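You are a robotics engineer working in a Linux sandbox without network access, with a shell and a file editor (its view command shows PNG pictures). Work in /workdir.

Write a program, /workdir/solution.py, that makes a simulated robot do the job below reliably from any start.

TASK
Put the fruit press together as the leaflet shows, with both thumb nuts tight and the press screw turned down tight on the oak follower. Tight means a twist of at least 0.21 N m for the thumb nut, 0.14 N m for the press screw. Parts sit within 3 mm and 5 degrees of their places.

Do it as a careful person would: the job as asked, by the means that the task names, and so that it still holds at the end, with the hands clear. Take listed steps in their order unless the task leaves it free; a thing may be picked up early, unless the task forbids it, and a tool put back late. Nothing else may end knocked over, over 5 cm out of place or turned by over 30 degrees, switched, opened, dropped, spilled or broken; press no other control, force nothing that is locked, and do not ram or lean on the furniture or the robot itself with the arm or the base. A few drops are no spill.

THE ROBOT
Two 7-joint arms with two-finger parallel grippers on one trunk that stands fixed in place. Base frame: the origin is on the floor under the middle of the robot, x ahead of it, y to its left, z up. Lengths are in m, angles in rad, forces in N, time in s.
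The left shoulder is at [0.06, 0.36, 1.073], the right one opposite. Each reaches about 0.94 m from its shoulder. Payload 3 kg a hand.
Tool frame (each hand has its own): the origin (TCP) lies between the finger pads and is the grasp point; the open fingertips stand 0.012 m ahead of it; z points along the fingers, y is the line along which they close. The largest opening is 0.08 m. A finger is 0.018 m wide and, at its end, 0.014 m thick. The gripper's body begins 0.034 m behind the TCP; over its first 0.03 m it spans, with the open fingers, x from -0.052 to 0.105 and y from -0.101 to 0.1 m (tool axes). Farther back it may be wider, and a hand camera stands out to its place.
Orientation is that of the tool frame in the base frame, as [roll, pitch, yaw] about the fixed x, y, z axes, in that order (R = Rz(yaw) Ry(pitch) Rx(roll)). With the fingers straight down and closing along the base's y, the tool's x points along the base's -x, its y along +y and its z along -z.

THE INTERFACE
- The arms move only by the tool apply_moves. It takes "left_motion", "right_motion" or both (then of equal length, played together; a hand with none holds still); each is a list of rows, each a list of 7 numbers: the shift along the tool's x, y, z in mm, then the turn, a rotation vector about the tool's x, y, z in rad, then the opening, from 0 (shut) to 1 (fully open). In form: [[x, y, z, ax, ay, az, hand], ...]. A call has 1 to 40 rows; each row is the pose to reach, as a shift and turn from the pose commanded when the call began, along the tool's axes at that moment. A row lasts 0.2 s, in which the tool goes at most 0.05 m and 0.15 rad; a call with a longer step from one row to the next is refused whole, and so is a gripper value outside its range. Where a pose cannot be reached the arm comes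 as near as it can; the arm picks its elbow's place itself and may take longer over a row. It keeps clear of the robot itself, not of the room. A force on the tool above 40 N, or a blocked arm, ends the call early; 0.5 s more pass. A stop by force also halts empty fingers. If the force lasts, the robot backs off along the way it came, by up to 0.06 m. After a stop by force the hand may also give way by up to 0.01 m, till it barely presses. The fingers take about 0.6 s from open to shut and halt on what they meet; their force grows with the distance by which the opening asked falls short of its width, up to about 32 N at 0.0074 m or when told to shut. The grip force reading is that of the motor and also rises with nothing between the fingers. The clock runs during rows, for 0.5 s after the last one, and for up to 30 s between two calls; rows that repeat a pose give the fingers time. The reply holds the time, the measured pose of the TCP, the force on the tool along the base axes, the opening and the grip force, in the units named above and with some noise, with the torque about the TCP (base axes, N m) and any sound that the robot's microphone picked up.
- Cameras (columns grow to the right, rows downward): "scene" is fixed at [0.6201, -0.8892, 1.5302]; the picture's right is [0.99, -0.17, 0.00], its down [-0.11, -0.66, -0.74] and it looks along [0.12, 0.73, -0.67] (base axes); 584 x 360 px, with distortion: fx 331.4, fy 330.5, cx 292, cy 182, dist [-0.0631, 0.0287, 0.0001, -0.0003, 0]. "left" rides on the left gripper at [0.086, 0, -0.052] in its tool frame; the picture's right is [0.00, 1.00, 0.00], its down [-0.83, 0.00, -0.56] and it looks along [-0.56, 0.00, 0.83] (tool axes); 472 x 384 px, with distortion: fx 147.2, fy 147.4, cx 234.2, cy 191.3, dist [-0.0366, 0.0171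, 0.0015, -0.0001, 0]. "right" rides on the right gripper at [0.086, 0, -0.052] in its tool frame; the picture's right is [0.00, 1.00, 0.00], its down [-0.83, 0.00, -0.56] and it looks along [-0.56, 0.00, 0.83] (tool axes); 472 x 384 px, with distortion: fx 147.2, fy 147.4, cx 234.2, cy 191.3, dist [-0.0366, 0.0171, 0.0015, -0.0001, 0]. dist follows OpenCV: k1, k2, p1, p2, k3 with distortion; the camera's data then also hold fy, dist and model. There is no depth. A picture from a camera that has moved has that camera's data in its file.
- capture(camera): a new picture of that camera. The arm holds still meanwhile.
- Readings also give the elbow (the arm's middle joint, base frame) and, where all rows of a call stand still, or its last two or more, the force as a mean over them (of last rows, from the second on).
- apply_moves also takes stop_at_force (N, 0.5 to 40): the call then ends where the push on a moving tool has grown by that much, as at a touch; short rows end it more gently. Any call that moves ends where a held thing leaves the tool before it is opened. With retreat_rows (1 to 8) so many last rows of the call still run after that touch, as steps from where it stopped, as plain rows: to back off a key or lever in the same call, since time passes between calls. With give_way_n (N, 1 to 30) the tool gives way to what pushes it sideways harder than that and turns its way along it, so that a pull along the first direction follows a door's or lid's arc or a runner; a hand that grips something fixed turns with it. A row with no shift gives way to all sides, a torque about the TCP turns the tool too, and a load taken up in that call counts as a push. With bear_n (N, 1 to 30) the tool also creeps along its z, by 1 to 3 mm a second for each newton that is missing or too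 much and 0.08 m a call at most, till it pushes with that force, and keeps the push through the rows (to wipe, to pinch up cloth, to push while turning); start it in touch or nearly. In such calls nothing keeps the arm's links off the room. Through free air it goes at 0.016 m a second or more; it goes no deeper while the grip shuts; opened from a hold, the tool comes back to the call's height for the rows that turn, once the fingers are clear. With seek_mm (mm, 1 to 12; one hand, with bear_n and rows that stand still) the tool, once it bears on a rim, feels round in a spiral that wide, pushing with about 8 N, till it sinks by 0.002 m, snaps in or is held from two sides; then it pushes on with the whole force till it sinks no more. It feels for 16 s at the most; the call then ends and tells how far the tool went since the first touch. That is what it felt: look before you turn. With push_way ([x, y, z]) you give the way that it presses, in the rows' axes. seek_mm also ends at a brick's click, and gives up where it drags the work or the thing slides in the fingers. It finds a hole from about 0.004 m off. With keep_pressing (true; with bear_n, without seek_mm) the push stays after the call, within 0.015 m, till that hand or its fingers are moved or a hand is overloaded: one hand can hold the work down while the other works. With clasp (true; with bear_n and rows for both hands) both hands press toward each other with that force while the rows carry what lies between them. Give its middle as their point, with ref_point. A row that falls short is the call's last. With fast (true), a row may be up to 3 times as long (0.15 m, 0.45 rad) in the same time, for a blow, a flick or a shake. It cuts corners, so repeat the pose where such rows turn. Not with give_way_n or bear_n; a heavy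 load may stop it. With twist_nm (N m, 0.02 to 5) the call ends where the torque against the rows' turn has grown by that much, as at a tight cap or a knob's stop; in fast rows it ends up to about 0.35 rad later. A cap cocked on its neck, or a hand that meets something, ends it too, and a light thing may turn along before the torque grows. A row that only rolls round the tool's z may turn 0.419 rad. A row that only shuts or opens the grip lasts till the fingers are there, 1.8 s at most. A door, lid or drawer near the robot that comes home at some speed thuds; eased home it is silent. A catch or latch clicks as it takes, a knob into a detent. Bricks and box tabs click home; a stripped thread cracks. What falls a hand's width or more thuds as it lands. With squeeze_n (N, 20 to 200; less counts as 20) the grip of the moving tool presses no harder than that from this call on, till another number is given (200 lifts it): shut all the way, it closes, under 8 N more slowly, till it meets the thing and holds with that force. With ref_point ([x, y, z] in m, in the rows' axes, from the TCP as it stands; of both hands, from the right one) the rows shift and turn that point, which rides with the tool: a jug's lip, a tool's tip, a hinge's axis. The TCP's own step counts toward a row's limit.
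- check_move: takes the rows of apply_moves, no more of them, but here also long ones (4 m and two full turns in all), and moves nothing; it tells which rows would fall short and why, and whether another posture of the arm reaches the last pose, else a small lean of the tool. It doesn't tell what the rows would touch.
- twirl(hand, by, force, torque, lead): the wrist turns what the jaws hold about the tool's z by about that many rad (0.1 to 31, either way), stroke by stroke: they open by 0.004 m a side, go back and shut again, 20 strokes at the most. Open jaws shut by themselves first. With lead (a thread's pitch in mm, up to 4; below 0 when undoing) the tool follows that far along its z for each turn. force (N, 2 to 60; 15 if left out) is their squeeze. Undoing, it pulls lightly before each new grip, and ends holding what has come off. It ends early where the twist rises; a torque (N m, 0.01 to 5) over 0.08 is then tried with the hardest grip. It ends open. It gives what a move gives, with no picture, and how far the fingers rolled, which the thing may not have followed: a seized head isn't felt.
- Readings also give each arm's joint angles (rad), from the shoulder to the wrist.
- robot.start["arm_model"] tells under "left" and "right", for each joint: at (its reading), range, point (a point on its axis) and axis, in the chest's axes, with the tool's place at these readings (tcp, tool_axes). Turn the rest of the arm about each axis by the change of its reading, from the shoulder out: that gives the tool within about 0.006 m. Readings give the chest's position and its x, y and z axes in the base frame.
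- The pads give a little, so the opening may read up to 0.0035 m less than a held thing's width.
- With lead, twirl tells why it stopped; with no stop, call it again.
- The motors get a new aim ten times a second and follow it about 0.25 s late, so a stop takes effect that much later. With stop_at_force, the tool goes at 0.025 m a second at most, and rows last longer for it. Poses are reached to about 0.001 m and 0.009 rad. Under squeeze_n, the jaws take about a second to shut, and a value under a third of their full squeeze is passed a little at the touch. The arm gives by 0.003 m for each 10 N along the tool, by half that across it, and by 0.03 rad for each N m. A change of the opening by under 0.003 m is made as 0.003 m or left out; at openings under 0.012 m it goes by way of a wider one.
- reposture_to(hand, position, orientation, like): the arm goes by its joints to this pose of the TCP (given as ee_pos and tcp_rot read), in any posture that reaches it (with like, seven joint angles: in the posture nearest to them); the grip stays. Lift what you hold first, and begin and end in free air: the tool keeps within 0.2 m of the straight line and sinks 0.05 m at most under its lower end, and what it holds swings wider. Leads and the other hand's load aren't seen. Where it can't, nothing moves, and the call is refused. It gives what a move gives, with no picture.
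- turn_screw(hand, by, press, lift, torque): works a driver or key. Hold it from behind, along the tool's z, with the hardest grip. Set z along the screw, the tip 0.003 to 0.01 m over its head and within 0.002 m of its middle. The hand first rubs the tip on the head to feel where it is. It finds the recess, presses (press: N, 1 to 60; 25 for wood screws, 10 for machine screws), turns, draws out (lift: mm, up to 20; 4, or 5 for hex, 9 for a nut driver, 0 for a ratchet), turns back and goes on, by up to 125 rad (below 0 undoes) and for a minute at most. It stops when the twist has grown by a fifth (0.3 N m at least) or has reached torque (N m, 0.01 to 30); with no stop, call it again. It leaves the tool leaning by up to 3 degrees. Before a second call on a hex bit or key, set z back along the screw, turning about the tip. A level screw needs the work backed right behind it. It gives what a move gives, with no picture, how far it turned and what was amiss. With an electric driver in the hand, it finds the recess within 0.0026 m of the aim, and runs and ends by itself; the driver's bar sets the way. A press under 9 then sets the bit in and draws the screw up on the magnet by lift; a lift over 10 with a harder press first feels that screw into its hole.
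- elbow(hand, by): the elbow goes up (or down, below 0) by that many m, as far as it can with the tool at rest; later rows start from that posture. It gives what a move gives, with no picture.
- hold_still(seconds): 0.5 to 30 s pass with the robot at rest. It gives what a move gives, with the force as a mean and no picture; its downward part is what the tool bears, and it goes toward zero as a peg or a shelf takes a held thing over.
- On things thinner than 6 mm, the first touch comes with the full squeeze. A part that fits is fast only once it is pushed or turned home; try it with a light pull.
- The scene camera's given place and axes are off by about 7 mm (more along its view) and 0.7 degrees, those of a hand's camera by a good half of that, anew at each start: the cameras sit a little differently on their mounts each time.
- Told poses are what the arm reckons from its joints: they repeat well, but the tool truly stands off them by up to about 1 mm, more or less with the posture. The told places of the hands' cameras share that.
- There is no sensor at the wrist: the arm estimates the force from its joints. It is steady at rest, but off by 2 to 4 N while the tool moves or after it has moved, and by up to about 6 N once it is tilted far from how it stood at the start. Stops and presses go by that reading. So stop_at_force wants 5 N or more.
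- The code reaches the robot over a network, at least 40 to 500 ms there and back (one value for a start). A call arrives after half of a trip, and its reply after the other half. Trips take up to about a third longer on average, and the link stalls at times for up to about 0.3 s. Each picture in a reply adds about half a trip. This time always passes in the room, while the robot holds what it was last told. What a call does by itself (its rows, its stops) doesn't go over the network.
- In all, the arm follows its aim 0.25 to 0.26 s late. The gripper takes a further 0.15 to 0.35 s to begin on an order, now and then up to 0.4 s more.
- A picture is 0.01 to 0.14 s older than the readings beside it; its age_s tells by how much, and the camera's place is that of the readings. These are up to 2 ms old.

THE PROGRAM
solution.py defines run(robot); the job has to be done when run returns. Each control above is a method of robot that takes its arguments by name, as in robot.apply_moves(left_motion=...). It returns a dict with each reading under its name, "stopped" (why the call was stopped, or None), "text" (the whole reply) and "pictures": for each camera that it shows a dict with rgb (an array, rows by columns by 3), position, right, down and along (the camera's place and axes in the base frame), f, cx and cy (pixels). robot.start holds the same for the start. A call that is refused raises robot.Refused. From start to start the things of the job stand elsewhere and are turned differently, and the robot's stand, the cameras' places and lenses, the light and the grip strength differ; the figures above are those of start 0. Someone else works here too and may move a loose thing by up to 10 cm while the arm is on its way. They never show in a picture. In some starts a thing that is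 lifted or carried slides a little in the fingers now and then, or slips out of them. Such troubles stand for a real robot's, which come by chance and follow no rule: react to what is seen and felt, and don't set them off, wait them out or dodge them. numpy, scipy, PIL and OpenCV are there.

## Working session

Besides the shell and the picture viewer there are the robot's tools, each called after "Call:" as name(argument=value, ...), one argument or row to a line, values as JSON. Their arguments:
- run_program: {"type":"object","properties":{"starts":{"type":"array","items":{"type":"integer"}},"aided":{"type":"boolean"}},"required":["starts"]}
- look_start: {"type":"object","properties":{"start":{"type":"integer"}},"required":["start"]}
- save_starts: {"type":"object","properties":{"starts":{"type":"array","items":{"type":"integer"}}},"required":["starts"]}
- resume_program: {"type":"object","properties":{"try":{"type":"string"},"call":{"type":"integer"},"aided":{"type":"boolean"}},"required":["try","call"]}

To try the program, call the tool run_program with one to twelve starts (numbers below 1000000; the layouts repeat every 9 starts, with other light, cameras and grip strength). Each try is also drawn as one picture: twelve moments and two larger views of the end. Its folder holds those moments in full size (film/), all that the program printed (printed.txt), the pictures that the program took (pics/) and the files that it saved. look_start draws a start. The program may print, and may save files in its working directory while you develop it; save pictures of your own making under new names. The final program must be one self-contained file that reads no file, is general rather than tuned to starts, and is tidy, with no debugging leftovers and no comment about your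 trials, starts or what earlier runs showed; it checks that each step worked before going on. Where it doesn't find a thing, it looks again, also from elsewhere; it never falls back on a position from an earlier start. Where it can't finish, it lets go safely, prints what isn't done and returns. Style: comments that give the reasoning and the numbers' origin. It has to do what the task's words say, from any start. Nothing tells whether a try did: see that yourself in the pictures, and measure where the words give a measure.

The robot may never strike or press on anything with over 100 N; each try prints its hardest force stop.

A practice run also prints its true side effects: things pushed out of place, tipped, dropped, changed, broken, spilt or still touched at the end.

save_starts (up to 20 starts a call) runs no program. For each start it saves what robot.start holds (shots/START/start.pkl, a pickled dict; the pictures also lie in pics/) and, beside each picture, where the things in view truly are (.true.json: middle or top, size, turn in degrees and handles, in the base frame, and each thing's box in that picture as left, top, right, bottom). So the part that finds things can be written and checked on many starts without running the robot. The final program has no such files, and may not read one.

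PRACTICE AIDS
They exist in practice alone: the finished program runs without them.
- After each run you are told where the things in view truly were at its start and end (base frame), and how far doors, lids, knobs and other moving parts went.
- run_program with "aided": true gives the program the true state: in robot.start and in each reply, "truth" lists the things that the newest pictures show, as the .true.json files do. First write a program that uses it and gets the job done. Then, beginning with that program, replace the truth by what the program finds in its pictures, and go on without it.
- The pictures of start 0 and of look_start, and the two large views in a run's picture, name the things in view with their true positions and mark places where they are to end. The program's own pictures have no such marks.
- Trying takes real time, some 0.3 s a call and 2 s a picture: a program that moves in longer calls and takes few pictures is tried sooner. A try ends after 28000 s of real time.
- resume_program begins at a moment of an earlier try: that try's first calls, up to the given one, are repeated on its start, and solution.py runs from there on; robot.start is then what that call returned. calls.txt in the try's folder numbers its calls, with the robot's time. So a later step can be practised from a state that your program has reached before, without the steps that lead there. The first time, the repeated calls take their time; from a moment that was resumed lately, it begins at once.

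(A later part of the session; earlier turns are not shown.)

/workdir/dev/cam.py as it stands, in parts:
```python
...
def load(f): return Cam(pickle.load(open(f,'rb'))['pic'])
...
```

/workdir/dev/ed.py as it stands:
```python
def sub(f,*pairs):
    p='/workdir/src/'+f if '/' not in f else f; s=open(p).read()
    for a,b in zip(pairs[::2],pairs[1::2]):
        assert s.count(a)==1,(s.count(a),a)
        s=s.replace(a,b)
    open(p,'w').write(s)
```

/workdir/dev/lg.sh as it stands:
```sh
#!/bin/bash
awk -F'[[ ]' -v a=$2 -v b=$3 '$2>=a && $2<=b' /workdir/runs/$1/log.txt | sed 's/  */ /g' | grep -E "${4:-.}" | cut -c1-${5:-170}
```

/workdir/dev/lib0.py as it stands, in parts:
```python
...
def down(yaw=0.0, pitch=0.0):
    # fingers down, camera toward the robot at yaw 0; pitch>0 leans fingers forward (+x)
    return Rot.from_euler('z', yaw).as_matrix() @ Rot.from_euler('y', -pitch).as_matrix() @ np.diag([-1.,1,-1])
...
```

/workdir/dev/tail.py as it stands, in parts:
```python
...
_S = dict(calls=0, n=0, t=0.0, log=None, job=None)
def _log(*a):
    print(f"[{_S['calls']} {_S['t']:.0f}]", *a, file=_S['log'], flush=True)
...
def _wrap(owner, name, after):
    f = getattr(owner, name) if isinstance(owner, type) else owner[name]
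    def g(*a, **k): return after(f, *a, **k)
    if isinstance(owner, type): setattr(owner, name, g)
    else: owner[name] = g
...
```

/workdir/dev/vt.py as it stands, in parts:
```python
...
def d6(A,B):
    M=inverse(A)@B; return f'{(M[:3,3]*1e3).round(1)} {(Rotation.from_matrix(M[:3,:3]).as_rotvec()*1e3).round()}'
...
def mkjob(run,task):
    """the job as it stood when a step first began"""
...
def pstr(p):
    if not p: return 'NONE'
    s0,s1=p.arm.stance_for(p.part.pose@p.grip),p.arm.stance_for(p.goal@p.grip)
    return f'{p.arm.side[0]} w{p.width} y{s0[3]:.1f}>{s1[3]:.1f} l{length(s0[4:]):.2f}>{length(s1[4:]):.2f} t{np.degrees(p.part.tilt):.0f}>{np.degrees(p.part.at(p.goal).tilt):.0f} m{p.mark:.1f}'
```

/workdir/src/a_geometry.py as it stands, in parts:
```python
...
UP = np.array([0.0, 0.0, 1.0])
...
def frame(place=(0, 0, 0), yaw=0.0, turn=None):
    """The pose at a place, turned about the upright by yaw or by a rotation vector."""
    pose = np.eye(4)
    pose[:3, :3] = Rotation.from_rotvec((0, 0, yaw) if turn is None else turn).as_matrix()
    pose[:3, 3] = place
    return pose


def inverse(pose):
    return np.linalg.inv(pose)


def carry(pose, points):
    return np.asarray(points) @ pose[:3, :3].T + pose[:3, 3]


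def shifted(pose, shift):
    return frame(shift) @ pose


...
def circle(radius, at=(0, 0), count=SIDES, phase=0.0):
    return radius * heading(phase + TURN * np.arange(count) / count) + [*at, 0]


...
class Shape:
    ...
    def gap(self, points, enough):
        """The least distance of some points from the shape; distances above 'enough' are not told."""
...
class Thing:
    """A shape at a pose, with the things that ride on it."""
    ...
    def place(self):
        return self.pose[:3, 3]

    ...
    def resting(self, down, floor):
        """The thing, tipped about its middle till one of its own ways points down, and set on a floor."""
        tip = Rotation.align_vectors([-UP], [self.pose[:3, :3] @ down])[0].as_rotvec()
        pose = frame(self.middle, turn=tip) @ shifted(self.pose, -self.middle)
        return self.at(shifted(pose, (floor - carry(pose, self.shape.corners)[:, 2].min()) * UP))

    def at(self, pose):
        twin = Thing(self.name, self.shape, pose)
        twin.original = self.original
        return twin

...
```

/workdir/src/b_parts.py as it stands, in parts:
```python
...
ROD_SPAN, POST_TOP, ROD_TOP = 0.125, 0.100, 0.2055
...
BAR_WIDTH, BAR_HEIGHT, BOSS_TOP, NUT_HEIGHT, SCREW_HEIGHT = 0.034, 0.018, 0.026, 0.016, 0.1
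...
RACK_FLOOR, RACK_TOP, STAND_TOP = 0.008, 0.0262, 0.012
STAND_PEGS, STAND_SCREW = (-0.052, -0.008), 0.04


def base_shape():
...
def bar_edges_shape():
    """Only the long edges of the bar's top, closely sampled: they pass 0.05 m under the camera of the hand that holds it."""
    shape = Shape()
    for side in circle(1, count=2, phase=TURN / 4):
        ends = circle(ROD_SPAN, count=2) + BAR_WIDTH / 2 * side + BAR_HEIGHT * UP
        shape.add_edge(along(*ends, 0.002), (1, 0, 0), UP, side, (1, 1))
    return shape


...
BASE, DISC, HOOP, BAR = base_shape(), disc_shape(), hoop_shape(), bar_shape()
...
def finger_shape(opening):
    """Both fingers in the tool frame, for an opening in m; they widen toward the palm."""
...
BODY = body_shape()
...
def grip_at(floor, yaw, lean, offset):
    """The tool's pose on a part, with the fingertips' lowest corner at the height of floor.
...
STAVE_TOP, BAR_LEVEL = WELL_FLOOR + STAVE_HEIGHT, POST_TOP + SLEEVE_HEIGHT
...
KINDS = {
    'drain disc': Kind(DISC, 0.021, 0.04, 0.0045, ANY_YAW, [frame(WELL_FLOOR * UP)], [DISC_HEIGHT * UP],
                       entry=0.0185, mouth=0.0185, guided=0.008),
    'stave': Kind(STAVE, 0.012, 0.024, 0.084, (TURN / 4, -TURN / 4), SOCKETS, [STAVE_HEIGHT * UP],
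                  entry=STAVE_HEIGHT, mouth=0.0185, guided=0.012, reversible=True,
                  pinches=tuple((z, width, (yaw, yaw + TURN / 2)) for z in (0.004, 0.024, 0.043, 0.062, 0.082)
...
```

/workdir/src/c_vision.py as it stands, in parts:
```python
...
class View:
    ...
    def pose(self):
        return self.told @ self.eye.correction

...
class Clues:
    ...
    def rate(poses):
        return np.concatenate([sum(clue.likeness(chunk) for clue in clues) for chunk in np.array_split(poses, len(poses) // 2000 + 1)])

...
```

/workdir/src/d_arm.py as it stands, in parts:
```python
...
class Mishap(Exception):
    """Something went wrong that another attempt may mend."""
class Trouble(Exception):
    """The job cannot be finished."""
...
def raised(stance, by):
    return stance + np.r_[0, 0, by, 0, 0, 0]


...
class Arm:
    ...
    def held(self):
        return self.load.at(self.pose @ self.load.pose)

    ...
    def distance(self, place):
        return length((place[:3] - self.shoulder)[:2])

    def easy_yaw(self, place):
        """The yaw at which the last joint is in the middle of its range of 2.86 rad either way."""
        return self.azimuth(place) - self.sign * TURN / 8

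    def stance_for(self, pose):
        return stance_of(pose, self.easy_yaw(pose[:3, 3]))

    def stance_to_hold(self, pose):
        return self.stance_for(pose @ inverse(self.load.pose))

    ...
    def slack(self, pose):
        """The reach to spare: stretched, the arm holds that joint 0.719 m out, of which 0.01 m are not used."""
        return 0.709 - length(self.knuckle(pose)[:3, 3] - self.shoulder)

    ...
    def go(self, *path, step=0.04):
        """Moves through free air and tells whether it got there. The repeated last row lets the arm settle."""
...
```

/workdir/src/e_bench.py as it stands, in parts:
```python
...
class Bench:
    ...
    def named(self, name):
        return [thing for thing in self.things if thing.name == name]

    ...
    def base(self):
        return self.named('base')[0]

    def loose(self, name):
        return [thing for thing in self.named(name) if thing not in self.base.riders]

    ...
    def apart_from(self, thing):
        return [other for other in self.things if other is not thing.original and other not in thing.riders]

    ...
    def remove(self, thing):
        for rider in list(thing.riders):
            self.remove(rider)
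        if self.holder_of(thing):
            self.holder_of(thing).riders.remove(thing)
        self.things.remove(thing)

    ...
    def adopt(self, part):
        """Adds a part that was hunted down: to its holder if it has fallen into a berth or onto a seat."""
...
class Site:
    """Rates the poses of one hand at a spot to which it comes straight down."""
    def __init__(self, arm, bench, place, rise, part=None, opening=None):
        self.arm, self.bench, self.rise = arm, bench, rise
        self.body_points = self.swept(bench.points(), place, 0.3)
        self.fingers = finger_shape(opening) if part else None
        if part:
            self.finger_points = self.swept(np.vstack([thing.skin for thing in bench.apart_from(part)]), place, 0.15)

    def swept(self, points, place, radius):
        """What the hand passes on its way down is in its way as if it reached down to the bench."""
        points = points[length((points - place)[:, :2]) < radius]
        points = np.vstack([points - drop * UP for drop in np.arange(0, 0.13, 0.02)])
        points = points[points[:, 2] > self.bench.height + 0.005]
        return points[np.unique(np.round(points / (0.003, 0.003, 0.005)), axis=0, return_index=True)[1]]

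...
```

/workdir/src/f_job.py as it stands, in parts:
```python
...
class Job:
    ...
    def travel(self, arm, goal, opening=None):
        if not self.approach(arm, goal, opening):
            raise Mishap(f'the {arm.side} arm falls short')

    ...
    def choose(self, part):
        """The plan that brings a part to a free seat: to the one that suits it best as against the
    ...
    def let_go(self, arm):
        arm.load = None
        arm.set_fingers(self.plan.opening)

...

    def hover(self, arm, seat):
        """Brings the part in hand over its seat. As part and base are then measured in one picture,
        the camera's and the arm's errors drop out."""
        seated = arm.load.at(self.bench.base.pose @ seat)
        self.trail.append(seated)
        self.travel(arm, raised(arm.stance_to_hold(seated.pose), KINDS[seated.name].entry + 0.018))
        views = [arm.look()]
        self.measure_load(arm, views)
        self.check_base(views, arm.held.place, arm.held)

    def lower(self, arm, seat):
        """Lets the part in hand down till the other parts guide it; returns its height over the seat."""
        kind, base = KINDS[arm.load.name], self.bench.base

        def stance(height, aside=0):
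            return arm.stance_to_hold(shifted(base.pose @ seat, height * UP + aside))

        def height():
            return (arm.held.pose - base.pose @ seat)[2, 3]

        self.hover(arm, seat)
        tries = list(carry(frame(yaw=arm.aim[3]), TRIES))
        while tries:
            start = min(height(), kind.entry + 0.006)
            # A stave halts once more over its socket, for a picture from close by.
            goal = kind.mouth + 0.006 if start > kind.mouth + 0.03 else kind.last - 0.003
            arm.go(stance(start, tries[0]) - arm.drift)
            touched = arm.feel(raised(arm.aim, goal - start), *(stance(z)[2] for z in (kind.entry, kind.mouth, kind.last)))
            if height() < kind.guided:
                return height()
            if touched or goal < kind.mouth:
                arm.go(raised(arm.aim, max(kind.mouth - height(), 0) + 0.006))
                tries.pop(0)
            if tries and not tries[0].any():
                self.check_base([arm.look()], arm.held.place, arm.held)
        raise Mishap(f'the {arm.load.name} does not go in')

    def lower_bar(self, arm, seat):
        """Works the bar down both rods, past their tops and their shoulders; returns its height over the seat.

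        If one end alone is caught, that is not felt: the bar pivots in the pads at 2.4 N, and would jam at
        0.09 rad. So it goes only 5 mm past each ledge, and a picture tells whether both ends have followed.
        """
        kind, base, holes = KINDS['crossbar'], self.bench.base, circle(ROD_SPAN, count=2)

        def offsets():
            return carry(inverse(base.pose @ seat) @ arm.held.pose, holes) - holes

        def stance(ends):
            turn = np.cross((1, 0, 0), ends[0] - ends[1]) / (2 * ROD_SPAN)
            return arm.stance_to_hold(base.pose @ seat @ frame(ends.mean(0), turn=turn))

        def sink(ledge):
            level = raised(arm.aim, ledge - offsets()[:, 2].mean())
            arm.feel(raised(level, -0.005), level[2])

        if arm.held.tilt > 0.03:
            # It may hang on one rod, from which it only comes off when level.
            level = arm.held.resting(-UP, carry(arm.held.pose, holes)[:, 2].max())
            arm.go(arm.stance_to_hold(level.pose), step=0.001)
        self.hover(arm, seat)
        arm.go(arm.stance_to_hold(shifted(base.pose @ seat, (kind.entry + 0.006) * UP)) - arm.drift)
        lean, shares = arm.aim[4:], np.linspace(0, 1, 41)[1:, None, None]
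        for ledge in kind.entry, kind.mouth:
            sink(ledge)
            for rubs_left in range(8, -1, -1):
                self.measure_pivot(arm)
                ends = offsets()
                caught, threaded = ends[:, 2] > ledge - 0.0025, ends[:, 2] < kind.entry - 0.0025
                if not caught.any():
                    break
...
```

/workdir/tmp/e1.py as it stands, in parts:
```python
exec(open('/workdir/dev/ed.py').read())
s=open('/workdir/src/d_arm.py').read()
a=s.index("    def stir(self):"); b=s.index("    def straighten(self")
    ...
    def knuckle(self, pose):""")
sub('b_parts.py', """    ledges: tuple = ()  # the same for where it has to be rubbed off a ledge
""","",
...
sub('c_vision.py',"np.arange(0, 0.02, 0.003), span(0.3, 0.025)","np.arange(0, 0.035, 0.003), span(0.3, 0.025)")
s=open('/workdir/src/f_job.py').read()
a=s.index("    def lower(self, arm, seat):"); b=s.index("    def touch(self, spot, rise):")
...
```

View /workdir/tmp/a.png

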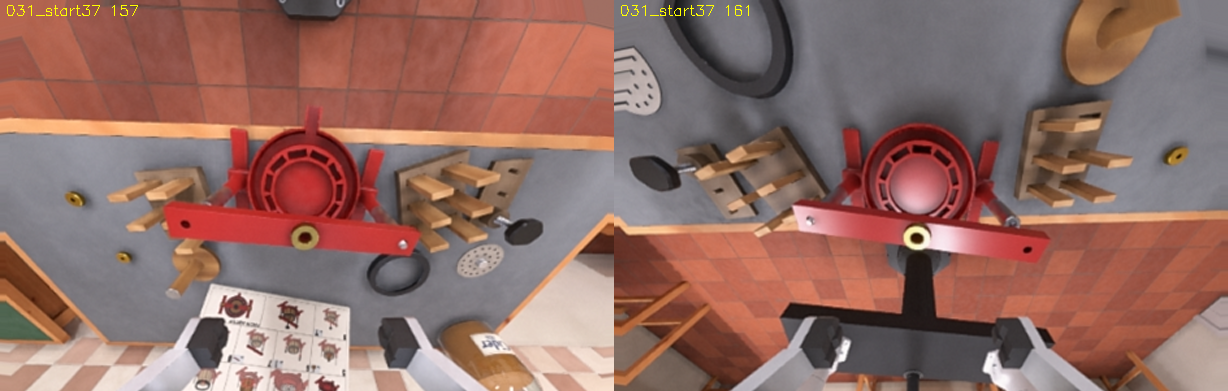

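```bash
cd /workdir; export OMP_NUM_THREADS=1; cat > dev/t32.py <<'EOF'
exec(open('/workdir/dev/vt.py').read())
job=mkjob('031_start37','crossbar'); b=job.bench
for t in b.named('crossbar'): b.remove(t)
for n in 161,183,242:
    name,pose,*_=pickle.load(open(f'/workdir/runs/031_start37/h{n:04d}.pk','rb'))
    part=b.adopt(Thing(name,BAR,pose)); print(d6(b.base.pose@KINDS[name].seats[0],pose))
    print(pstr(job.choose(part)))
    for arm in job.arms:
        s=Site(arm,b,part.middle,0.05,part,0.05); t=Site(arm,b,(b.base.pose@KINDS[name].seats[0])[:3,3],0.052)
        for yaw in 0,np.pi:
            g=grip_at(0.002,yaw,0,0); p=part.pose@g; st=arm.stance_for(p)
            print(arm.side,round(yaw,1),round(s.rate(p),2),round(t.rate(b.base.pose@KINDS[name].seats[0]@g),2),'twist',round(st[3]-arm.easy_yaw(st),2),'slack',round(arm.slack(p),3),round(arm.slack(shifted(p,.05*UP)),3),BODY.gap(carry(inverse(p),s.body_points),0.02),s.fingers.gap(carry(inverse(p),s.finger_points),0.01))
    b.remove(part)
EOF
python3 dev/t32.py
```

```text
[ 0.3  2.8 21.7] [-47.  99. -23.]
NONE
left 0 -inf -inf twist 2.81 slack 0.16 0.152 0.02 0.01
left 3.1 1.5 -inf twist -0.33 slack 0.16 0.152 0.02 0.01
right 0 1.39 -inf twist 0.18 slack 0.027 0.019 0.02 0.01
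right 3.1 -inf -inf twist -2.96 slack 0.027 0.019 0.02 0.01
[ 0.3  2.6 21.7] [-100.   99.  -20.]
NONE
left 0 -inf -inf twist 2.82 slack 0.171 0.162 0.02 0.01
left 3.1 1.5 -inf twist -0.33 slack 0.171 0.162 0.02 0.01
right 0 1.5 -inf twist 0.18 slack 0.037 0.029 0.02 0.01
right 3.1 -inf -inf twist -2.96 slack 0.037 0.029 0.02 0.01
[ 0.5  3.1 21.2] [-80. 103. -23.]
NONE
left 0 -inf -inf twist 2.81 slack 0.168 0.159 0.02 0.01
left 3.1 1.5 -inf twist -0.33 slack 0.168 0.159 0.02 0.01
right 0 1.5 -inf twist 0.18 slack 0.033 0.025 0.02 0.01
right 3.1 -inf -inf twist -2.96 slack 0.033 0.025 0.02 0.01
```

```bash
cd /workdir; export OMP_NUM_THREADS=1; cat > /tmp/e.py <<'EOF'
exec(open('/workdir/dev/ed.py').read())
sub('e_bench.py','''        self.body_points = self.swept(bench.points(), place, 0.3)
        self.fingers = finger_shape(opening) if part else None
        if part:
            self.finger_points = self.swept(np.vstack([thing.skin for thing in bench.apart_from(part)]), place, 0.15)
''','''        points, self.fingers = bench.points(), None
        if part:
            points, self.fingers = np.vstack([thing.skin for thing in bench.apart_from(part)]), finger_shape(opening)
            self.finger_points = self.swept(points, place, 0.15)
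            points = np.vstack([points, part.skin])
        self.body_points = self.swept(points, place, 0.3)
''','''kind.entry - kind.last + 0.018, part, kind.opening)''','''kind.entry - kind.last + 0.018, part.at(seat), kind.opening)''')
sub('b_parts.py','''STAND_PEGS, STAND_SCREW = (-0.052, -0.008), 0.04
''','''STAND_PEGS, STAND_SCREW = (-0.052, -0.008), 0.04
BAR_HOLES = circle(ROD_SPAN, count=2)
''','''ends = circle(ROD_SPAN, count=2) + BAR_WIDTH''','''ends = BAR_HOLES + BAR_WIDTH''')
sub('d_arm.py','''    def easy_yaw(self, place):''','''    def nearest(self, poses):
        return min(poses, key=lambda pose: self.distance(pose[:3, 3]))

    def easy_yaw(self, place):''')
sub('f_job.py','''    def hover(self, arm, seat):
        """Brings the part in hand over its seat. As part and base are then measured in one picture,
        the camera's and the arm's errors drop out."""
        seated = arm.load.at(self.bench.base.pose @ seat)
        self.trail.append(seated)
        self.travel(arm, raised(arm.stance_to_hold(seated.pose), KINDS[seated.name].entry + 0.018))
''','''    def hover(self, arm, pose):
        """Brings the part in hand over a pose on the base. As both are then measured in one picture,
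        the camera's and the arm's errors drop out."""
        self.trail.append(arm.load.at(pose))
        self.travel(arm, raised(arm.stance_to_hold(pose), KINDS[arm.load.name].entry + 0.018))
''','''        self.hover(arm, seat)
        tries =''','''        self.hover(arm, base.pose @ seat)
        tries =''',
'''    def lower_bar(self, arm, seat):''','''    def level_bar(self, arm):
        """Levels a bar that was taken askew: it may have fallen onto one rod, on which it locks till it is level."""
        low, high = sorted(carry(arm.held.pose, BAR_HOLES), key=lambda end: end[2])
        level = high[2]
        if level > self.bench.height + ROD_TOP - 0.004:
            # The free end lies on top of the other rod, and is swung clear so that it can come down.
            arm.go(arm.stance_to_hold(arm.nearest(frame(low, yaw) @ shifted(arm.held.pose, -low) for yaw in (-0.16, 0.16))), step=0.002)
            level = max(low[2], self.bench.height + BAR_LEVEL)
        arm.go(arm.stance_to_hold(arm.held.resting(-UP, level).pose), step=0.001)

    def lower_bar(self, arm, seat):''',
'''        kind, base, holes = KINDS['crossbar'], self.bench.base, circle(ROD_SPAN, count=2)
''','''        kind, base = KINDS['crossbar'], self.bench.base
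''','''arm.held.pose, holes) - holes''','''arm.held.pose, BAR_HOLES) - BAR_HOLES''',
'''            # It may hang on one rod, from which it only comes off when level.
            level = arm.held.resting(-UP, carry(arm.held.pose, holes)[:, 2].max())
            arm.go(arm.stance_to_hold(level.pose), step=0.001)
        self.hover(arm, seat)
        arm.go(arm.stance_to_hold(shifted(base.pose @ seat, (kind.entry + 0.006) * UP)) - arm.drift)
''','''            self.level_bar(arm)
        # Right over its seat, the bar would hide the base from the camera.
        self.hover(arm, arm.nearest(base.pose @ seat @ frame((0, y, 0)) for y in (-0.09, 0.09)))
        self.travel(arm, raised(arm.stance_to_hold(base.pose @ seat), kind.entry + 0.014))
        arm.go(raised(arm.aim, -0.008) - arm.drift)
''')
EOF
python3 /tmp/e.py
cat > dev/x4.py <<'EOF'
# lowers the crossbar a few times, then leaves it askew on the rods
def _piv4(f,s,arm):
    _S['rounds']=_S.get('rounds',0)+1; f(s,arm)
_wrap(Job,'measure_pivot',_piv4)
def _look4(f,s):
    if _S['calls']>260: raise Trouble('cap')
    return f(s)
_wrap(Arm,'look',_look4)
def _lower4(f,job,arm,seat):
    _S['n4']=n=_S.get('n4',0)+1; first=job.bench.base.pose; out=[]
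    rng=np.random.default_rng(int(1e6*job.bench.base.place[1])%9999)
    for k in range(3 if n==1 else 1):
        _S['rounds']=0; _log('ERR')
        try: h=f(job,arm,seat)
        except Exception: print(*out,'failed after',_S['rounds']); raise
        out.append(f"{_S['rounds']}:{h*1000:.0f}")
        if n>=3 or _S['calls']>190: print(*out); return h
        arm.go(raised(arm.aim,0.05-h),step=0.005)
    print(*out)
    # one hole over its rod, the other beside; let go from 8 mm above
    pose=job.bench.base.pose@seat; end=carry(pose,BAR_HOLES[rng.integers(2)]); yaw=rng.choice([-1,1])*rng.choice([0.02,0.04,0.15]); print('askew',yaw)
    arm.go(raised(arm.stance_to_hold(frame(end,yaw)@shifted(pose,-end)),0.045)); arm.go(raised(arm.aim,-0.005)-arm.drift)
    job.let_go(arm); raise Mishap('dropped')
_wrap(Job,'lower_bar',_lower4)
def _init4(f,s,robot):
    f(s,robot); s.steps=[x for x in s.steps if any(k in x[0] for k in ('find the','sleeve','crossbar'))]
_wrap(Job,'__init__',_init4)
EOF
dev/build.sh dev "" "" dev/x4.py; grep "felt\|pivot\|ERR" runs/031_start26/log.txt | sed 's/  */ /g; s/crossbar//; s/pivot.*ends//; s/\[ /[/g' | awk '/ERR/{n++} n==6'
```

```text
2152 solution.py
[136 346] ERR [-0.2 -1.4 -2.8]
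[140 351] felt  False [1.3 -0.1 28.5] [2. -2. 0.]
[141 351]  [1.3 -0.1 28.1] [1.3 -0.1 28.9]
[142 354] felt  True [1.1 -0.7 14.5] [-0. 1. 0.]
[143 354]  [1.1 -0.7 14.5] [1.1 -0.7 14.6]
[145 363]  [2.1 -0.8 8.7] [2.3 -1.4 19.1]
[147 372]  [2.7 -0.8 7.9] [2.7 -1.3 9.7]
[148 373] felt  True [3. -0.8 5.2] [-2. 6. 2.]
Traceback (most recent call last):
  File "/tmp/e.py", line 2, in <module>
    sub('e_bench.py','''        self.body_points = self.swept(bench.points(), place, 0.3)
    ~~~^^^^^^^^^^^^^^^^^^^^^^^^^^^^^^^^^^^^^^^^^^^^^^^^^^^^^^^^^^^^^^^^^^^^^^^^^^^^^^^^^^
            self.fingers = finger_shape(opening) if part else None
            ^^^^^^^^^^^^^^^^^^^^^^^^^^^^^^^^^^^^^^^^^^^^^^^^^^^^^^
    ...<7 lines>...
            self.body_points = self.swept(points, place, 0.3)
            ^^^^^^^^^^^^^^^^^^^^^^^^^^^^^^^^^^^^^^^^^^^^^^^^^
    ''','''kind.entry - kind.last + 0.018, part, kind.opening)''','''kind.entry - kind.last + 0.018, part.at(seat), kind.opening)''')
    ^^^^^^^^^^^^^^^^^^^^^^^^^^^^^^^^^^^^^^^^^^^^^^^^^^^^^^^^^^^^^^^^^^^^^^^^^^^^^^^^^^^^^^^^^^^^^^^^^^^^^^^^^^^^^^^^^^^^^^^^^^^^^^^^^
  File "<string>", line 4, in sub
AssertionError: (0, 'kind.entry - kind.last + 0.018, part, kind.opening)')
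```

```bash
cd /workdir; export OMP_NUM_THREADS=1; git diff --stat 2>/dev/null | tail -1; grep -n "body_points = " src/e_bench.py; python3 - <<'EOF'
s=open('/tmp/e.py').read()
a=s.index("sub('e_bench.py'"); b=s.index("sub('b_parts.py'")
s=s[:a]+"""sub('e_bench.py','''        self.body_points = self.swept(bench.points(), place, 0.3)
        self.fingers = finger_shape(opening) if part else None
        if part:
            self.finger_points = self.swept(np.vstack([thing.skin for thing in bench.apart_from(part)]), place, 0.15)
''','''        others = np.vstack([thing.skin for thing in (bench.apart_from(part) if part else bench.things)])
        self.body_points = self.swept(np.vstack([others, part.skin]) if part else others, place, 0.3)
        self.fingers = None if opening is None else finger_shape(opening)
        if self.fingers:
            self.finger_points = self.swept(others, place, 0.15)
''','''kind.entry - kind.last + 0.018)''','''kind.entry - kind.last + 0.018, part.at(seat))''')
"""+s[b:]
open('/tmp/e.py','w').write(s)
EOF
python3 /tmp/e.py; python3 dev/t32.py | grep -v twist; cat > dev/t33.py <<'EOF'
exec(open('/workdir/dev/vt.py').read())
for run in ['027_start42','027_start44','027_start47']:
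    for task in ['drain disc','stave 11','hoop','follower','sleeve 1','crossbar','put in thumb nut 1','put in press screw']:
        job=mkjob(run,task); name=[k for k in KINDS if k in task][0]
        if job.bench.loose(name): print(name,pstr(job.choose(job.bench.loose(name)[0])),end=' | ')
    print()
EOF
python3 dev/t33.py; dev/build.sh dev "" "" dev/x4.py
```

```text
230:        self.body_points = self.swept(bench.points(), place, 0.3)
[ 0.3  2.8 21.7] [-47.  99. -23.]
l w0.034 y-1.5>-1.5 l0.11>0.00 t6>0 m2.9
[ 0.3  2.6 21.7] [-100.   99.  -20.]
l w0.034 y-1.5>-1.5 l0.14>0.00 t8>0 m2.9
[ 0.5  3.1 21.2] [-80. 103. -23.]
l w0.034 y-1.5>-1.5 l0.13>0.00 t7>0 m2.9
drain disc l w0.021 y-0.3>-1.1 l0.37>0.37 t0>0 m1.6 | stave r w0.012 y1.6>1.2 l0.00>0.00 t0>0 m3.0 | hoop l w0.017 y-1.3>-1.4 l0.22>0.23 t0>0 m2.3 | follower r w0.03 y0.5>1.0 l0.23>0.23 t0>0 m2.7 | sleeve l w0.022 y-0.7>-1.1 l0.45>0.45 t0>0 m2.2 | crossbar r w0.034 y3.1>1.5 l0.23>0.23 t0>0 m2.5 | thumb nut r w0.029 y0.8>1.2 l0.00>0.00 t0>0 m2.9 | press screw l w0.0505 y-0.7>-0.6 l0.08>0.08 t0>0 m2.8 | 
drain disc l w0.021 y0.3>-0.8 l0.30>0.30 t0>0 m2.2 | hoop l w0.017 y-0.8>-1.3 l0.00>0.00 t0>0 m3.0 | follower r w0.03 y0.3>1.3 l0.60>0.60 t0>0 m1.6 | 2166 solution.pyTraceback (most recent call last):
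  File "/workdir/dev/t33.py", line 4, in <module>
    job=mkjob(run,task); name=[k for k in KINDS if k in task][0]
  File "<string>", line 54, in mkjob
StopIteration
```

Call:
run_program(
  starts=[26,37,43,24,39],
)

```text
start 26: the program ran to its end; ended at 845 s after 263 calls; force stops 0; side effects: none; picture: runs/032_start26/film.png
truly, at the start (base frame, m): press base middle [0.807, 0.118, 0.843], turned -78.0 degrees; pierced drain disc middle [0.854, 0.593, 0.748], turned -104.0 degrees; basket stave middle [0.587, 0.35, 0.8], turned -75.0 degrees; basket stave middle [0.603, 0.29, 0.8], turned -75.0 degrees; basket stave middle [0.637, 0.363, 0.8], turned -75.0 degrees; basket stave middle [0.653, 0.303, 0.8], turned -75.0 degrees; basket stave middle [0.688, 0.376, 0.8], turned -75.0 degrees; basket stave middle [0.703, 0.316, 0.8], turned -75.0 degrees; basket stave middle [0.711, -0.115, 0.8], turned -101.0 degrees; basket stave middle [0.698, -0.176, 0.8], turned -101.0 degrees; basket stave middle [0.762, -0.125, 0.8], turned -101.0 degrees; basket stave middle [0.749, -0.186, 0.8], turned -101.0 degrees; basket stave middle [0.813, -0.136, 0.8], turned -101.0 degrees; black hoop middle [0.848, 0.404, 0.75], turned -84.0 degrees; oak follower middle [0.92, -0.119, 0.799], turned -83.0 degrees; red crossbar middle [0.819, -0.279, 0.753], turned 9.0 degrees
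truly, at the end (base frame, m): press base middle [0.617, 0.095, 0.843], turned -97.0 degrees; pierced drain disc middle [0.854, 0.593, 0.748], turned -104.0 degrees; basket stave middle [0.587, 0.35, 0.8], turned -75.0 degrees; basket stave middle [0.603, 0.29, 0.8], turned -75.0 degrees; basket stave middle [0.637, 0.363, 0.8], turned -75.0 degrees; basket stave middle [0.653, 0.303, 0.8], turned -75.0 degrees; basket stave middle [0.688, 0.376, 0.8], turned -75.0 degrees; basket stave middle [0.703, 0.316, 0.8], turned -75.0 degrees; basket stave middle [0.711, -0.115, 0.8], turned -101.0 degrees; basket stave middle [0.698, -0.176, 0.8], turned -101.0 degrees; basket stave middle [0.762, -0.125, 0.8], turned -101.0 degrees; basket stave middle [0.749, -0.186, 0.8], turned -101.0 degrees; basket stave middle [0.813, -0.136, 0.8], turned -101.0 degrees; black hoop middle [0.848, 0.404, 0.75], turned -84.0 degrees; oak follower middle [0.92, -0.119, 0.799], turned -83.0 degrees; red crossbar middle [0.78, 0.263, 0.757], turned 101.0 degrees
3:-0 2:-0 2:0
askew -0.02
put in crossbar 1 of 1: dropped
failed after 0
put in crossbar 1 of 1: the base is not to be seen
Stopped: cap.
Not done: put in crossbar 1 of 1.
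calls 263 sim 844.8 real 1202

start 37: the program ran to its end; ended at 693 s after 232 calls; force stops 0; side effects: none; picture: runs/032_start37/film.png
truly, at the start (base frame, m): press base middle [0.758, 0.123, 0.843], turned -84.0 degrees; pierced drain disc middle [0.754, 0.598, 0.748], turned -82.0 degrees; basket stave middle [0.567, 0.366, 0.8], turned -59.0 degrees; basket stave middle [0.6, 0.313, 0.8], turned -59.0 degrees; basket stave middle [0.612, 0.393, 0.8], turned -59.0 degrees; basket stave middle [0.644, 0.34, 0.8], turned -59.0 degrees; basket stave middle [0.656, 0.42, 0.8], turned -59.0 degrees; basket stave middle [0.689, 0.367, 0.8], turned -59.0 degrees; basket stave middle [0.696, -0.117, 0.8], turned -74.0 degrees; basket stave middle [0.713, -0.176, 0.8], turned -74.0 degrees; basket stave middle [0.746, -0.102, 0.8], turned -74.0 degrees; basket stave middle [0.763, -0.162, 0.8], turned -74.0 degrees; basket stave middle [0.796, -0.088, 0.8], turned -74.0 degrees; black hoop middle [0.832, 0.402, 0.75], turned -82.0 degrees; oak follower middle [0.912, -0.121, 0.799], turned -79.0 degrees; red crossbar middle [0.882, -0.241, 0.753], turned 5.0 degrees
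truly, at the end (base frame, m): press base middle [0.648, 0.108, 0.843], turned -85.0 degrees; pierced drain disc middle [0.754, 0.598, 0.748], turned -82.0 degrees; basket stave middle [0.567, 0.366, 0.8], turned -59.0 degrees; basket stave middle [0.6, 0.313, 0.8], turned -59.0 degrees; basket stave middle [0.612, 0.393, 0.8], turned -59.0 degrees; basket stave middle [0.644, 0.34, 0.8], turned -59.0 degrees; basket stave middle [0.656, 0.42, 0.8], turned -59.0 degrees; basket stave middle [0.689, 0.367, 0.8], turned -59.0 degrees; basket stave middle [0.696, -0.117, 0.8], turned -74.0 degrees; basket stave middle [0.713, -0.176, 0.8], turned -74.0 degrees; basket stave middle [0.746, -0.102, 0.8], turned -74.0 degrees; basket stave middle [0.763, -0.162, 0.8], turned -74.0 degrees; basket stave middle [0.796, -0.088, 0.8], turned -74.0 degrees; black hoop middle [0.832, 0.402, 0.75], turned -82.0 degrees; oak follower middle [0.912, -0.121, 0.799], turned -79.0 degrees; red crossbar middle [0.663, 0.11, 0.925], turned 95.0 degrees
7:3 2:2 2:1
askew -0.02
put in crossbar 1 of 1: dropped
3:0
askew -0.02
put in crossbar 1 of 1: dropped
5:1
calls 232 sim 693.2 real 1563

start 43: the program ran to its end; ended at 539 s after 168 calls; force stops 0; side effects: none; picture: runs/032_start43/film.png
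truly, at the start (base frame, m): press base middle [0.74, -0.011, 0.843], turned -92.0 degrees; pierced drain disc middle [0.892, 0.417, 0.748], turned -84.0 degrees; basket stave middle [0.632, 0.252, 0.8], turned -76.0 degrees; basket stave middle [0.647, 0.191, 0.8], turned -76.0 degrees; basket stave middle [0.683, 0.264, 0.8], turned -76.0 degrees; basket stave middle [0.697, 0.204, 0.8], turned -76.0 degrees; basket stave middle [0.733, 0.276, 0.8], turned -76.0 degrees; basket stave middle [0.748, 0.216, 0.8], turned -76.0 degrees; basket stave middle [0.621, -0.216, 0.8], turned -91.0 degrees; basket stave middle [0.62, -0.278, 0.8], turned -91.0 degrees; basket stave middle [0.673, -0.217, 0.8], turned -91.0 degrees; basket stave middle [0.672, -0.279, 0.8], turned -91.0 degrees; basket stave middle [0.725, -0.218, 0.8], turned -91.0 degrees; black hoop middle [0.922, 0.246, 0.75], turned -82.0 degrees; oak follower middle [0.828, -0.247, 0.799], turned -84.0 degrees; red crossbar middle [0.783, -0.412, 0.753], turned 3.0 degrees
truly, at the end (base frame, m): press base middle [0.661, -0.016, 0.843], turned -93.0 degrees; pierced drain disc middle [0.892, 0.417, 0.748], turned -84.0 degrees; basket stave middle [0.632, 0.252, 0.8], turned -76.0 degrees; basket stave middle [0.647, 0.191, 0.8], turned -76.0 degrees; basket stave middle [0.683, 0.264, 0.8], turned -76.0 degrees; basket stave middle [0.697, 0.204, 0.8], turned -76.0 degrees; basket stave middle [0.733, 0.276, 0.8], turned -76.0 degrees; basket stave middle [0.748, 0.216, 0.8], turned -76.0 degrees; basket stave middle [0.621, -0.216, 0.8], turned -91.0 degrees; basket stave middle [0.62, -0.278, 0.8], turned -91.0 degrees; basket stave middle [0.673, -0.217, 0.8], turned -91.0 degrees; basket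 stave middle [0.672, -0.279, 0.8], turned -91.0 degrees; basket stave middle [0.725, -0.218, 0.8], turned -91.0 degrees; black hoop middle [0.922, 0.246, 0.75], turned -82.0 degrees; oak follower middle [0.828, -0.247, 0.799], turned -84.0 degrees; red crossbar middle [0.655, -0.018, 0.912], turned 96.0 degrees
2:1 2:-0 2:-0
askew 0.15
put in crossbar 1 of 1: dropped
Stopped: no crossbar is to be seen.
Not done: put in crossbar 1 of 1.
calls 168 sim 538.8 real 804

start 24: the program ran to its end; ended at 585 s after 179 calls; force stops 0; side effects: none; picture: runs/032_start24/film.png
truly, at the start (base frame, m): press base middle [0.773, -0.078, 0.843], turned -95.0 degrees; pierced drain disc middle [0.908, 0.356, 0.748], turned -85.0 degrees; basket stave middle [0.664, 0.262, 0.8], turned -102.0 degrees; basket stave middle [0.651, 0.202, 0.8], turned -102.0 degrees; basket stave middle [0.715, 0.251, 0.8], turned -102.0 degrees; basket stave middle [0.702, 0.191, 0.8], turned -102.0 degrees; basket stave middle [0.766, 0.24, 0.8], turned -102.0 degrees; basket stave middle [0.753, 0.18, 0.8], turned -102.0 degrees; basket stave middle [0.661, -0.289, 0.8], turned -90.0 degrees; basket stave middle [0.66, -0.351, 0.8], turned -90.0 degrees; basket stave middle [0.713, -0.289, 0.8], turned -90.0 degrees; basket stave middle [0.712, -0.351, 0.8], turned -90.0 degrees; basket stave middle [0.765, -0.289, 0.8], turned -90.0 degrees; black hoop middle [0.904, 0.18, 0.75], turned -92.0 degrees; oak follower middle [0.869, -0.316, 0.799], turned -88.0 degrees; red crossbar middle [0.856, -0.448, 0.753], turned -1.0 degrees
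truly, at the end (base frame, m): press base middle [0.673, -0.065, 0.843], turned -93.0 degrees; pierced drain disc middle [0.908, 0.356, 0.748], turned -85.0 degrees; basket stave middle [0.664, 0.262, 0.8], turned -102.0 degrees; basket stave middle [0.651, 0.202, 0.8], turned -102.0 degrees; basket stave middle [0.715, 0.251, 0.8], turned -102.0 degrees; basket stave middle [0.702, 0.191, 0.8], turned -102.0 degrees; basket stave middle [0.766, 0.24, 0.8], turned -102.0 degrees; basket stave middle [0.753, 0.18, 0.8], turned -102.0 degrees; basket stave middle [0.661, -0.289, 0.8], turned -90.0 degrees; basket stave middle [0.66, -0.351, 0.8], turned -90.0 degrees; basket stave middle [0.713, -0.289, 0.8], turned -90.0 degrees; basket stave middle [0.712, -0.351, 0.8], turned -90.0 degrees; basket stave middle [0.765, -0.289, 0.8], turned -90.0 degrees; black hoop middle [0.904, 0.18, 0.75], turned -92.0 degrees; oak follower middle [0.869, -0.316, 0.799], turned -88.0 degrees; red crossbar middle [0.719, -0.063, 0.925], turned -78.0 degrees
3:0 2:-0 2:-0
askew 0.15
put in crossbar 1 of 1: dropped
Stopped: no crossbar is to be seen.
Not done: put in crossbar 1 of 1.
calls 179 sim 585.3 real 853

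start 39: the program ran to its end; ended at 450 s after 173 calls; force stops 0; side effects: none; picture: runs/032_start39/film.png
truly, at the start (base frame, m): press base middle [0.814, -0.129, 0.843], turned -95.0 degrees; pierced drain disc middle [0.942, 0.291, 0.748], turned -99.0 degrees; basket stave middle [0.664, 0.158, 0.8], turned -97.0 degrees; basket stave middle [0.656, 0.096, 0.8], turned -97.0 degrees; basket stave middle [0.715, 0.152, 0.8], turned -97.0 degrees; basket stave middle [0.708, 0.09, 0.8], turned -97.0 degrees; basket stave middle [0.767, 0.146, 0.8], turned -97.0 degrees; basket stave middle [0.76, 0.085, 0.8], turned -97.0 degrees; basket stave middle [0.62, -0.374, 0.8], turned -100.0 degrees; basket stave middle [0.609, -0.435, 0.8], turned -100.0 degrees; basket stave middle [0.671, -0.383, 0.8], turned -100.0 degrees; basket stave middle [0.66, -0.444, 0.8], turned -100.0 degrees; basket stave middle [0.723, -0.392, 0.8], turned -100.0 degrees; black hoop middle [0.897, 0.11, 0.75], turned -97.0 degrees; oak follower middle [0.867, -0.418, 0.799], turned -96.0 degrees; red crossbar middle [0.698, -0.532, 0.753], turned -7.0 degrees
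truly, at the end (base frame, m): press base middle [0.653, -0.107, 0.843], turned -93.0 degrees; pierced drain disc middle [0.942, 0.291, 0.748], turned -99.0 degrees; basket stave middle [0.664, 0.158, 0.8], turned -97.0 degrees; basket stave middle [0.656, 0.096, 0.8], turned -97.0 degrees; basket stave middle [0.715, 0.152, 0.8], turned -97.0 degrees; basket stave middle [0.708, 0.09, 0.8], turned -97.0 degrees; basket stave middle [0.767, 0.146, 0.8], turned -97.0 degrees; basket stave middle [0.76, 0.085, 0.8], turned -97.0 degrees; basket stave middle [0.62, -0.374, 0.8], turned -100.0 degrees; basket stave middle [0.609, -0.435, 0.8], turned -100.0 degrees; basket stave middle [0.671, -0.383, 0.8], turned -100.0 degrees; basket stave middle [0.66, -0.444, 0.8], turned -100.0 degrees; basket stave middle [0.723, -0.392, 0.8], turned -100.0 degrees; black hoop middle [0.897, 0.11, 0.75], turned -97.0 degrees; oak follower middle [0.867, -0.418, 0.799], turned -96.0 degrees; red crossbar middle [0.667, -0.109, 0.925], turned 87.0 degrees
2:0 3:1 2:0
askew -0.02
put in crossbar 1 of 1: dropped
2:0
askew 0.02
put in crossbar 1 of 1: dropped
2:-0
calls 173 sim 450.4 real 752
```

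```bash
cd /workdir; for r in 26 43 24; do echo == $r; grep "felt cross\|inhand cross\|!!!\|hunt\|take\|drag\|touch\|setdown\|search base" runs/032_start$r/log.txt | sed -n '/dropped/,$p' | sed 's/  */ /g; s/crossbar//; s/pivot.*ends//; s/\[ /[/g' | cut -c1-110 | head -24; done; export OMP_NUM_THREADS=1; python3 - <<'EOF'
import cv2,glob,numpy as np
ims=[cv2.imread(sorted(glob.glob(f'/workdir/runs/032_start{r}/film/*'))[-1]) for r in (26,43,24)]
print([i.shape for i in ims], sorted(glob.glob('/workdir/runs/032_start26/film/*'))[-3:])
EOF
```

```text
== 26
[100 225] !!!!! Mishap dropped
[107 237] hunt  0.2 [0.7413 -0.1053 0.9091] tilt 90 worth -0.01
[114 269] search base [0.6795 0.1072 0.7402] 0.26 up [0. 0. 1.] score 0.48
[114 269] hunt  0.2 [0.6837 0.1069 0.9469] tilt 6 worth 0.22
[121 299] hunt  0.02 [0.6832 0.1069 0.9468] tilt 6 worth 0.33
[121 299] take  left [0.683 0.107 0.948 -1.339 -0.059 0.086] tilt 6 width 0.034
[133 338] inhand  [-0.1 -0. -2.9] [0. -0. -1.] 0.08
[133 338] search base [0.6238 0.0838 0.7402] 0.65 up [0. 0. 1.] score 0.05
[133 338] !!!!! Mishap the base is not to be seen
[133 338] setdown  [0.6824 0.1078 0.9339] tilt 6 [0.683 0.106 0.951 -1.338 -0.059 0.085]
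[135 342] inhand  [-0.2 -0. 0.2] [0. 0. 0.] 0.02
[145 359] search base [0.6308 0.0934 0.7402] -0.12 up [0. 0. 1.] score 0.67
[152 377] search base [0.6307 0.0933 0.7402] -0.13 up [0. 0. 1.] score 0.69
[152 377] hunt  0.2 [0.7959 0.0851 0.7572] tilt 90 worth 0.68
[159 409] hunt  0.02 [0.788 0.0839 0.7572] tilt 90 worth 0.73
[159 409] drag  [0.788 0.0839 0.7572] [0.8019 0.1214 0.7572] 0.0
[172 458] search base [0.6308 0.093 0.7402] -0.13 up [0. 0. 1.] score 0.68
[172 458] hunt  0.2 [0.7979 0.1188 0.7572] tilt 90 worth 0.68
[179 488] hunt  0.02 [0.7979 0.1186 0.7572] tilt 90 worth 0.74
[179 488] drag  [0.7979 0.1186 0.7572] [0.7946 0.1584 0.7572] -0.0
[192 541] search base [0.6309 0.0931 0.7402] -0.13 up [0. 0. 1.] score 0.66
[192 541] hunt  0.2 [0.7968 0.1574 0.7572] tilt 90 worth 0.70
[199 572] hunt  0.02 [0.7967 0.1573 0.7572] tilt 90 worth 0.75
[199 572] drag  [0.7967 0.1573 0.7572] [0.8329 0.2072 0.7572] 0.35
== 43
[96 224] !!!!! Mishap dropped
[103 238] hunt  0.2 [0.6936 -0.2307 0.9112] tilt 92 worth 0.04
[109 267] search base [0.6763 -0.0173 0.7398] -0.06 up [0. 0. 1.] score 0.47
[109 267] hunt  0.2 [0.6655 -0.0029 0.8975] tilt 99 worth 0.16
[116 300] search base [0.6761 -0.0173 0.7398] -0.06 up [0. 0. 1.] score 0.46
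[116 300] hunt  0.2 [0.6671 -0.0718 0.9148] tilt 49 worth 0.11
[123 334] search base [0.6763 -0.0176 0.7398] -0.06 up [0. 0. 1.] score 0.46
[123 334] hunt  0.2 [0.6617 -0.0767 0.9183] tilt 6 worth 0.22
[130 367] hunt  0.02 [0.6607 -0.0646 0.9175] tilt 7 worth 0.18
[137 396] search base [0.6766 -0.0173 0.7398] -0.06 up [0. 0. 1.] score 0.50
[137 396] hunt  0.2 [0.6766 -0.0173 0.9248] tilt 0 worth 0.11
[145 433] hunt  0.2 [0.6485 0.0388 0.8012] tilt 0 worth 0.06
[152 465] hunt  0.2 [0.6484 0.293 0.9987] tilt 97 worth -0.01
[159 492] hunt  0.2 [0.6681 -0.1281 0.9248] tilt 0 worth 0.08
[166 523] hunt  0.2 [0.6989 -0.3195 0.958 ] tilt 51 worth 0.02
[166 523] !!!!! Trouble no  is to be seen
== 24
[99 235] !!!!! Mishap dropped
[106 249] hunt  0.2 [0.7536 -0.2867 0.9971] tilt 93 worth 0.01
[112 278] search base [0.6872 -0.0672 0.7401] -0.05 up [0. 0. 1.] score 0.56
[112 278] hunt  0.2 [0.7846 -0.0438 0.7963] tilt 30 worth 0.09
[119 310] search base [0.6872 -0.0672 0.7401] -0.05 up [0. 0. 1.] score 0.54
[119 310] hunt  0.2 [0.735 -0.0501 0.91 ] tilt 73 worth 0.28
[126 342] hunt  0.02 [0.7151 -0.0595 0.9128] tilt 90 worth 0.04
[133 370] search base [0.6872 -0.0672 0.7401] -0.05 up [0. 0. 1.] score 0.55
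[133 370] hunt  0.2 [0.6873 -0.0672 0.9251] tilt 0 worth 0.07
[140 403] search base [0.6874 -0.0675 0.7401] -0.05 up [0. 0. 1.] score 0.48
[140 403] hunt  0.2 [0.7238 -0.0445 0.9126] tilt 104 worth 0.16
[148 439] hunt  0.2 [0.6759 -0.0069 0.8015] tilt 0 worth 0.03
[155 471] hunt  0.2 [0.7219 0.2413 0.9958] tilt 90 worth 0.03
[163 506] hunt  0.2 [0.7533 -0.103 0.9312] tilt 90 worth 0.19
[170 537] hunt  0.02 [0.7653 -0.0725 0.8055] tilt 90 worth 0.14
[177 565] hunt  0.2 [0.6666 -0.4333 0.8988] tilt 90 worth 0.03
[177 565] !!!!! Trouble no  is to be seen
[(400, 640, 3), (400, 640, 3), (400, 640, 3)] ['/workdir/runs/032_start26/film/09_515s.png', '/workdir/runs/032_start26/film/10_692s.png', '/workdir/runs/032_start26/film/11_845s.png']
```

```bash
cd /workdir; dev/lg.sh 032_start26 124 134 . 170 | sed 's/  */ /g'; export OMP_NUM_THREADS=1; python3 dev/v.py -s 1.1 -c 3 032_start26 117 121 133 032_start43 119 123 032_start24 119
```

```text
[124 317] apply l 2 [0.6838, 0.1064, 0.9836] [0.8, -0.1, 0.7] 0.0499 0.1 J [0.01 0.56 0.49]
[125 320] apply l 8 F [0.683, 0.1063, 0.9477] [0.4, -2.0, 0.3] 0.0499 0.0 J [0.02 0.6 0.47]
[126 321] apply l 1 [0.6832, 0.1064, 0.9479] [1.3, -1.7, 0.9] 0.034 32.0 J [0.02 0.6 0.47]
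[126 321] ERR
[126 321] lower crossbar [0. 0. 0.172] [ 0.679 0.107 0.926 -1.312 0. 0. ]
[127 324] apply l 11 [0.6715, 0.1026, 0.9491] [24.1, -2.8, 1.8] 0.0358 32.0 J [0.02 0.56 0.46]
[127 324] adopt [ 7. 2.2 1.2 -28.7 16.8 -5.3]
[128 328] apply l 15 [0.6731, 0.1041, 0.9388] [26.2, 1.0, 1.9] 0.0362 32.1 J [-0.04 0.54 0.5 ]
[128 328] adopt [1.7 1.4 3.2 9.9 5.4 4.3]
[129 330] apply l 7 [0.5862, 0.0803, 0.9746] [4.1, 1.7, -3.0] 0.037 32.2 J [-0.08 0.3 0.6 ]
[129 330] adopt [ -6.3 -3.9 -3.6 48.3 -17.4 -3.4]
[130 333] apply l 15 [0.5102, 0.5014, 1.053] [1.5, -1.5, -3.6] 0.0339 32.0 J [-0.5 -0.21 0.19]
[130 333] adopt [ 10.2 1.4 2.8 -27.6 -8.9 3.8]
[131 335] repos l 0 [0.4998, 0.5004, 1.0496] [1.0, -1.1, -4.1] 0.0339 31.8 J [-0.32 -0.23 0.01]
[131 335] adopt [-10.4 -1. -3.4 22. 8.9 -5.4]
[132 338] apply l 14 [0.5949, 0.084, 0.9793] [-1.6, -2.7, -3.8] 0.0339 32.1 J [0.13 0.27 0.36]
[132 338] adopt [ 2.4 -0.2 1.1 4.3 6.7 -3.4]
[133 338] look l drift [0. 0. 0. 0. 0. 0.]
[133 338] inhand crossbar [-0.1 -0. -2.9] [ 0. -0. -1.] 0.08
[133 338] settle base [-3.5 -8. 0. ] [ 0. 0. -42.] 0.11
[133 338] search base [0.6238 0.0838 0.7402] 0.65 up [0. 0. 1.] score 0.05
[133 338] !!!!! Mishap the base is not to be seen
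[133 338] ===== put in crossbar 1 of 1
[133 338] setdown crossbar [0.6824 0.1078 0.9339] tilt 6 [ 0.683 0.106 0.951 -1.338 -0.059 0.085]
[134 342] apply l 7 [0.6835, 0.107, 0.9943] [0.8, -1.6, -4.1] 0.0339 32.2 J [0.15 0.52 0.31]
```

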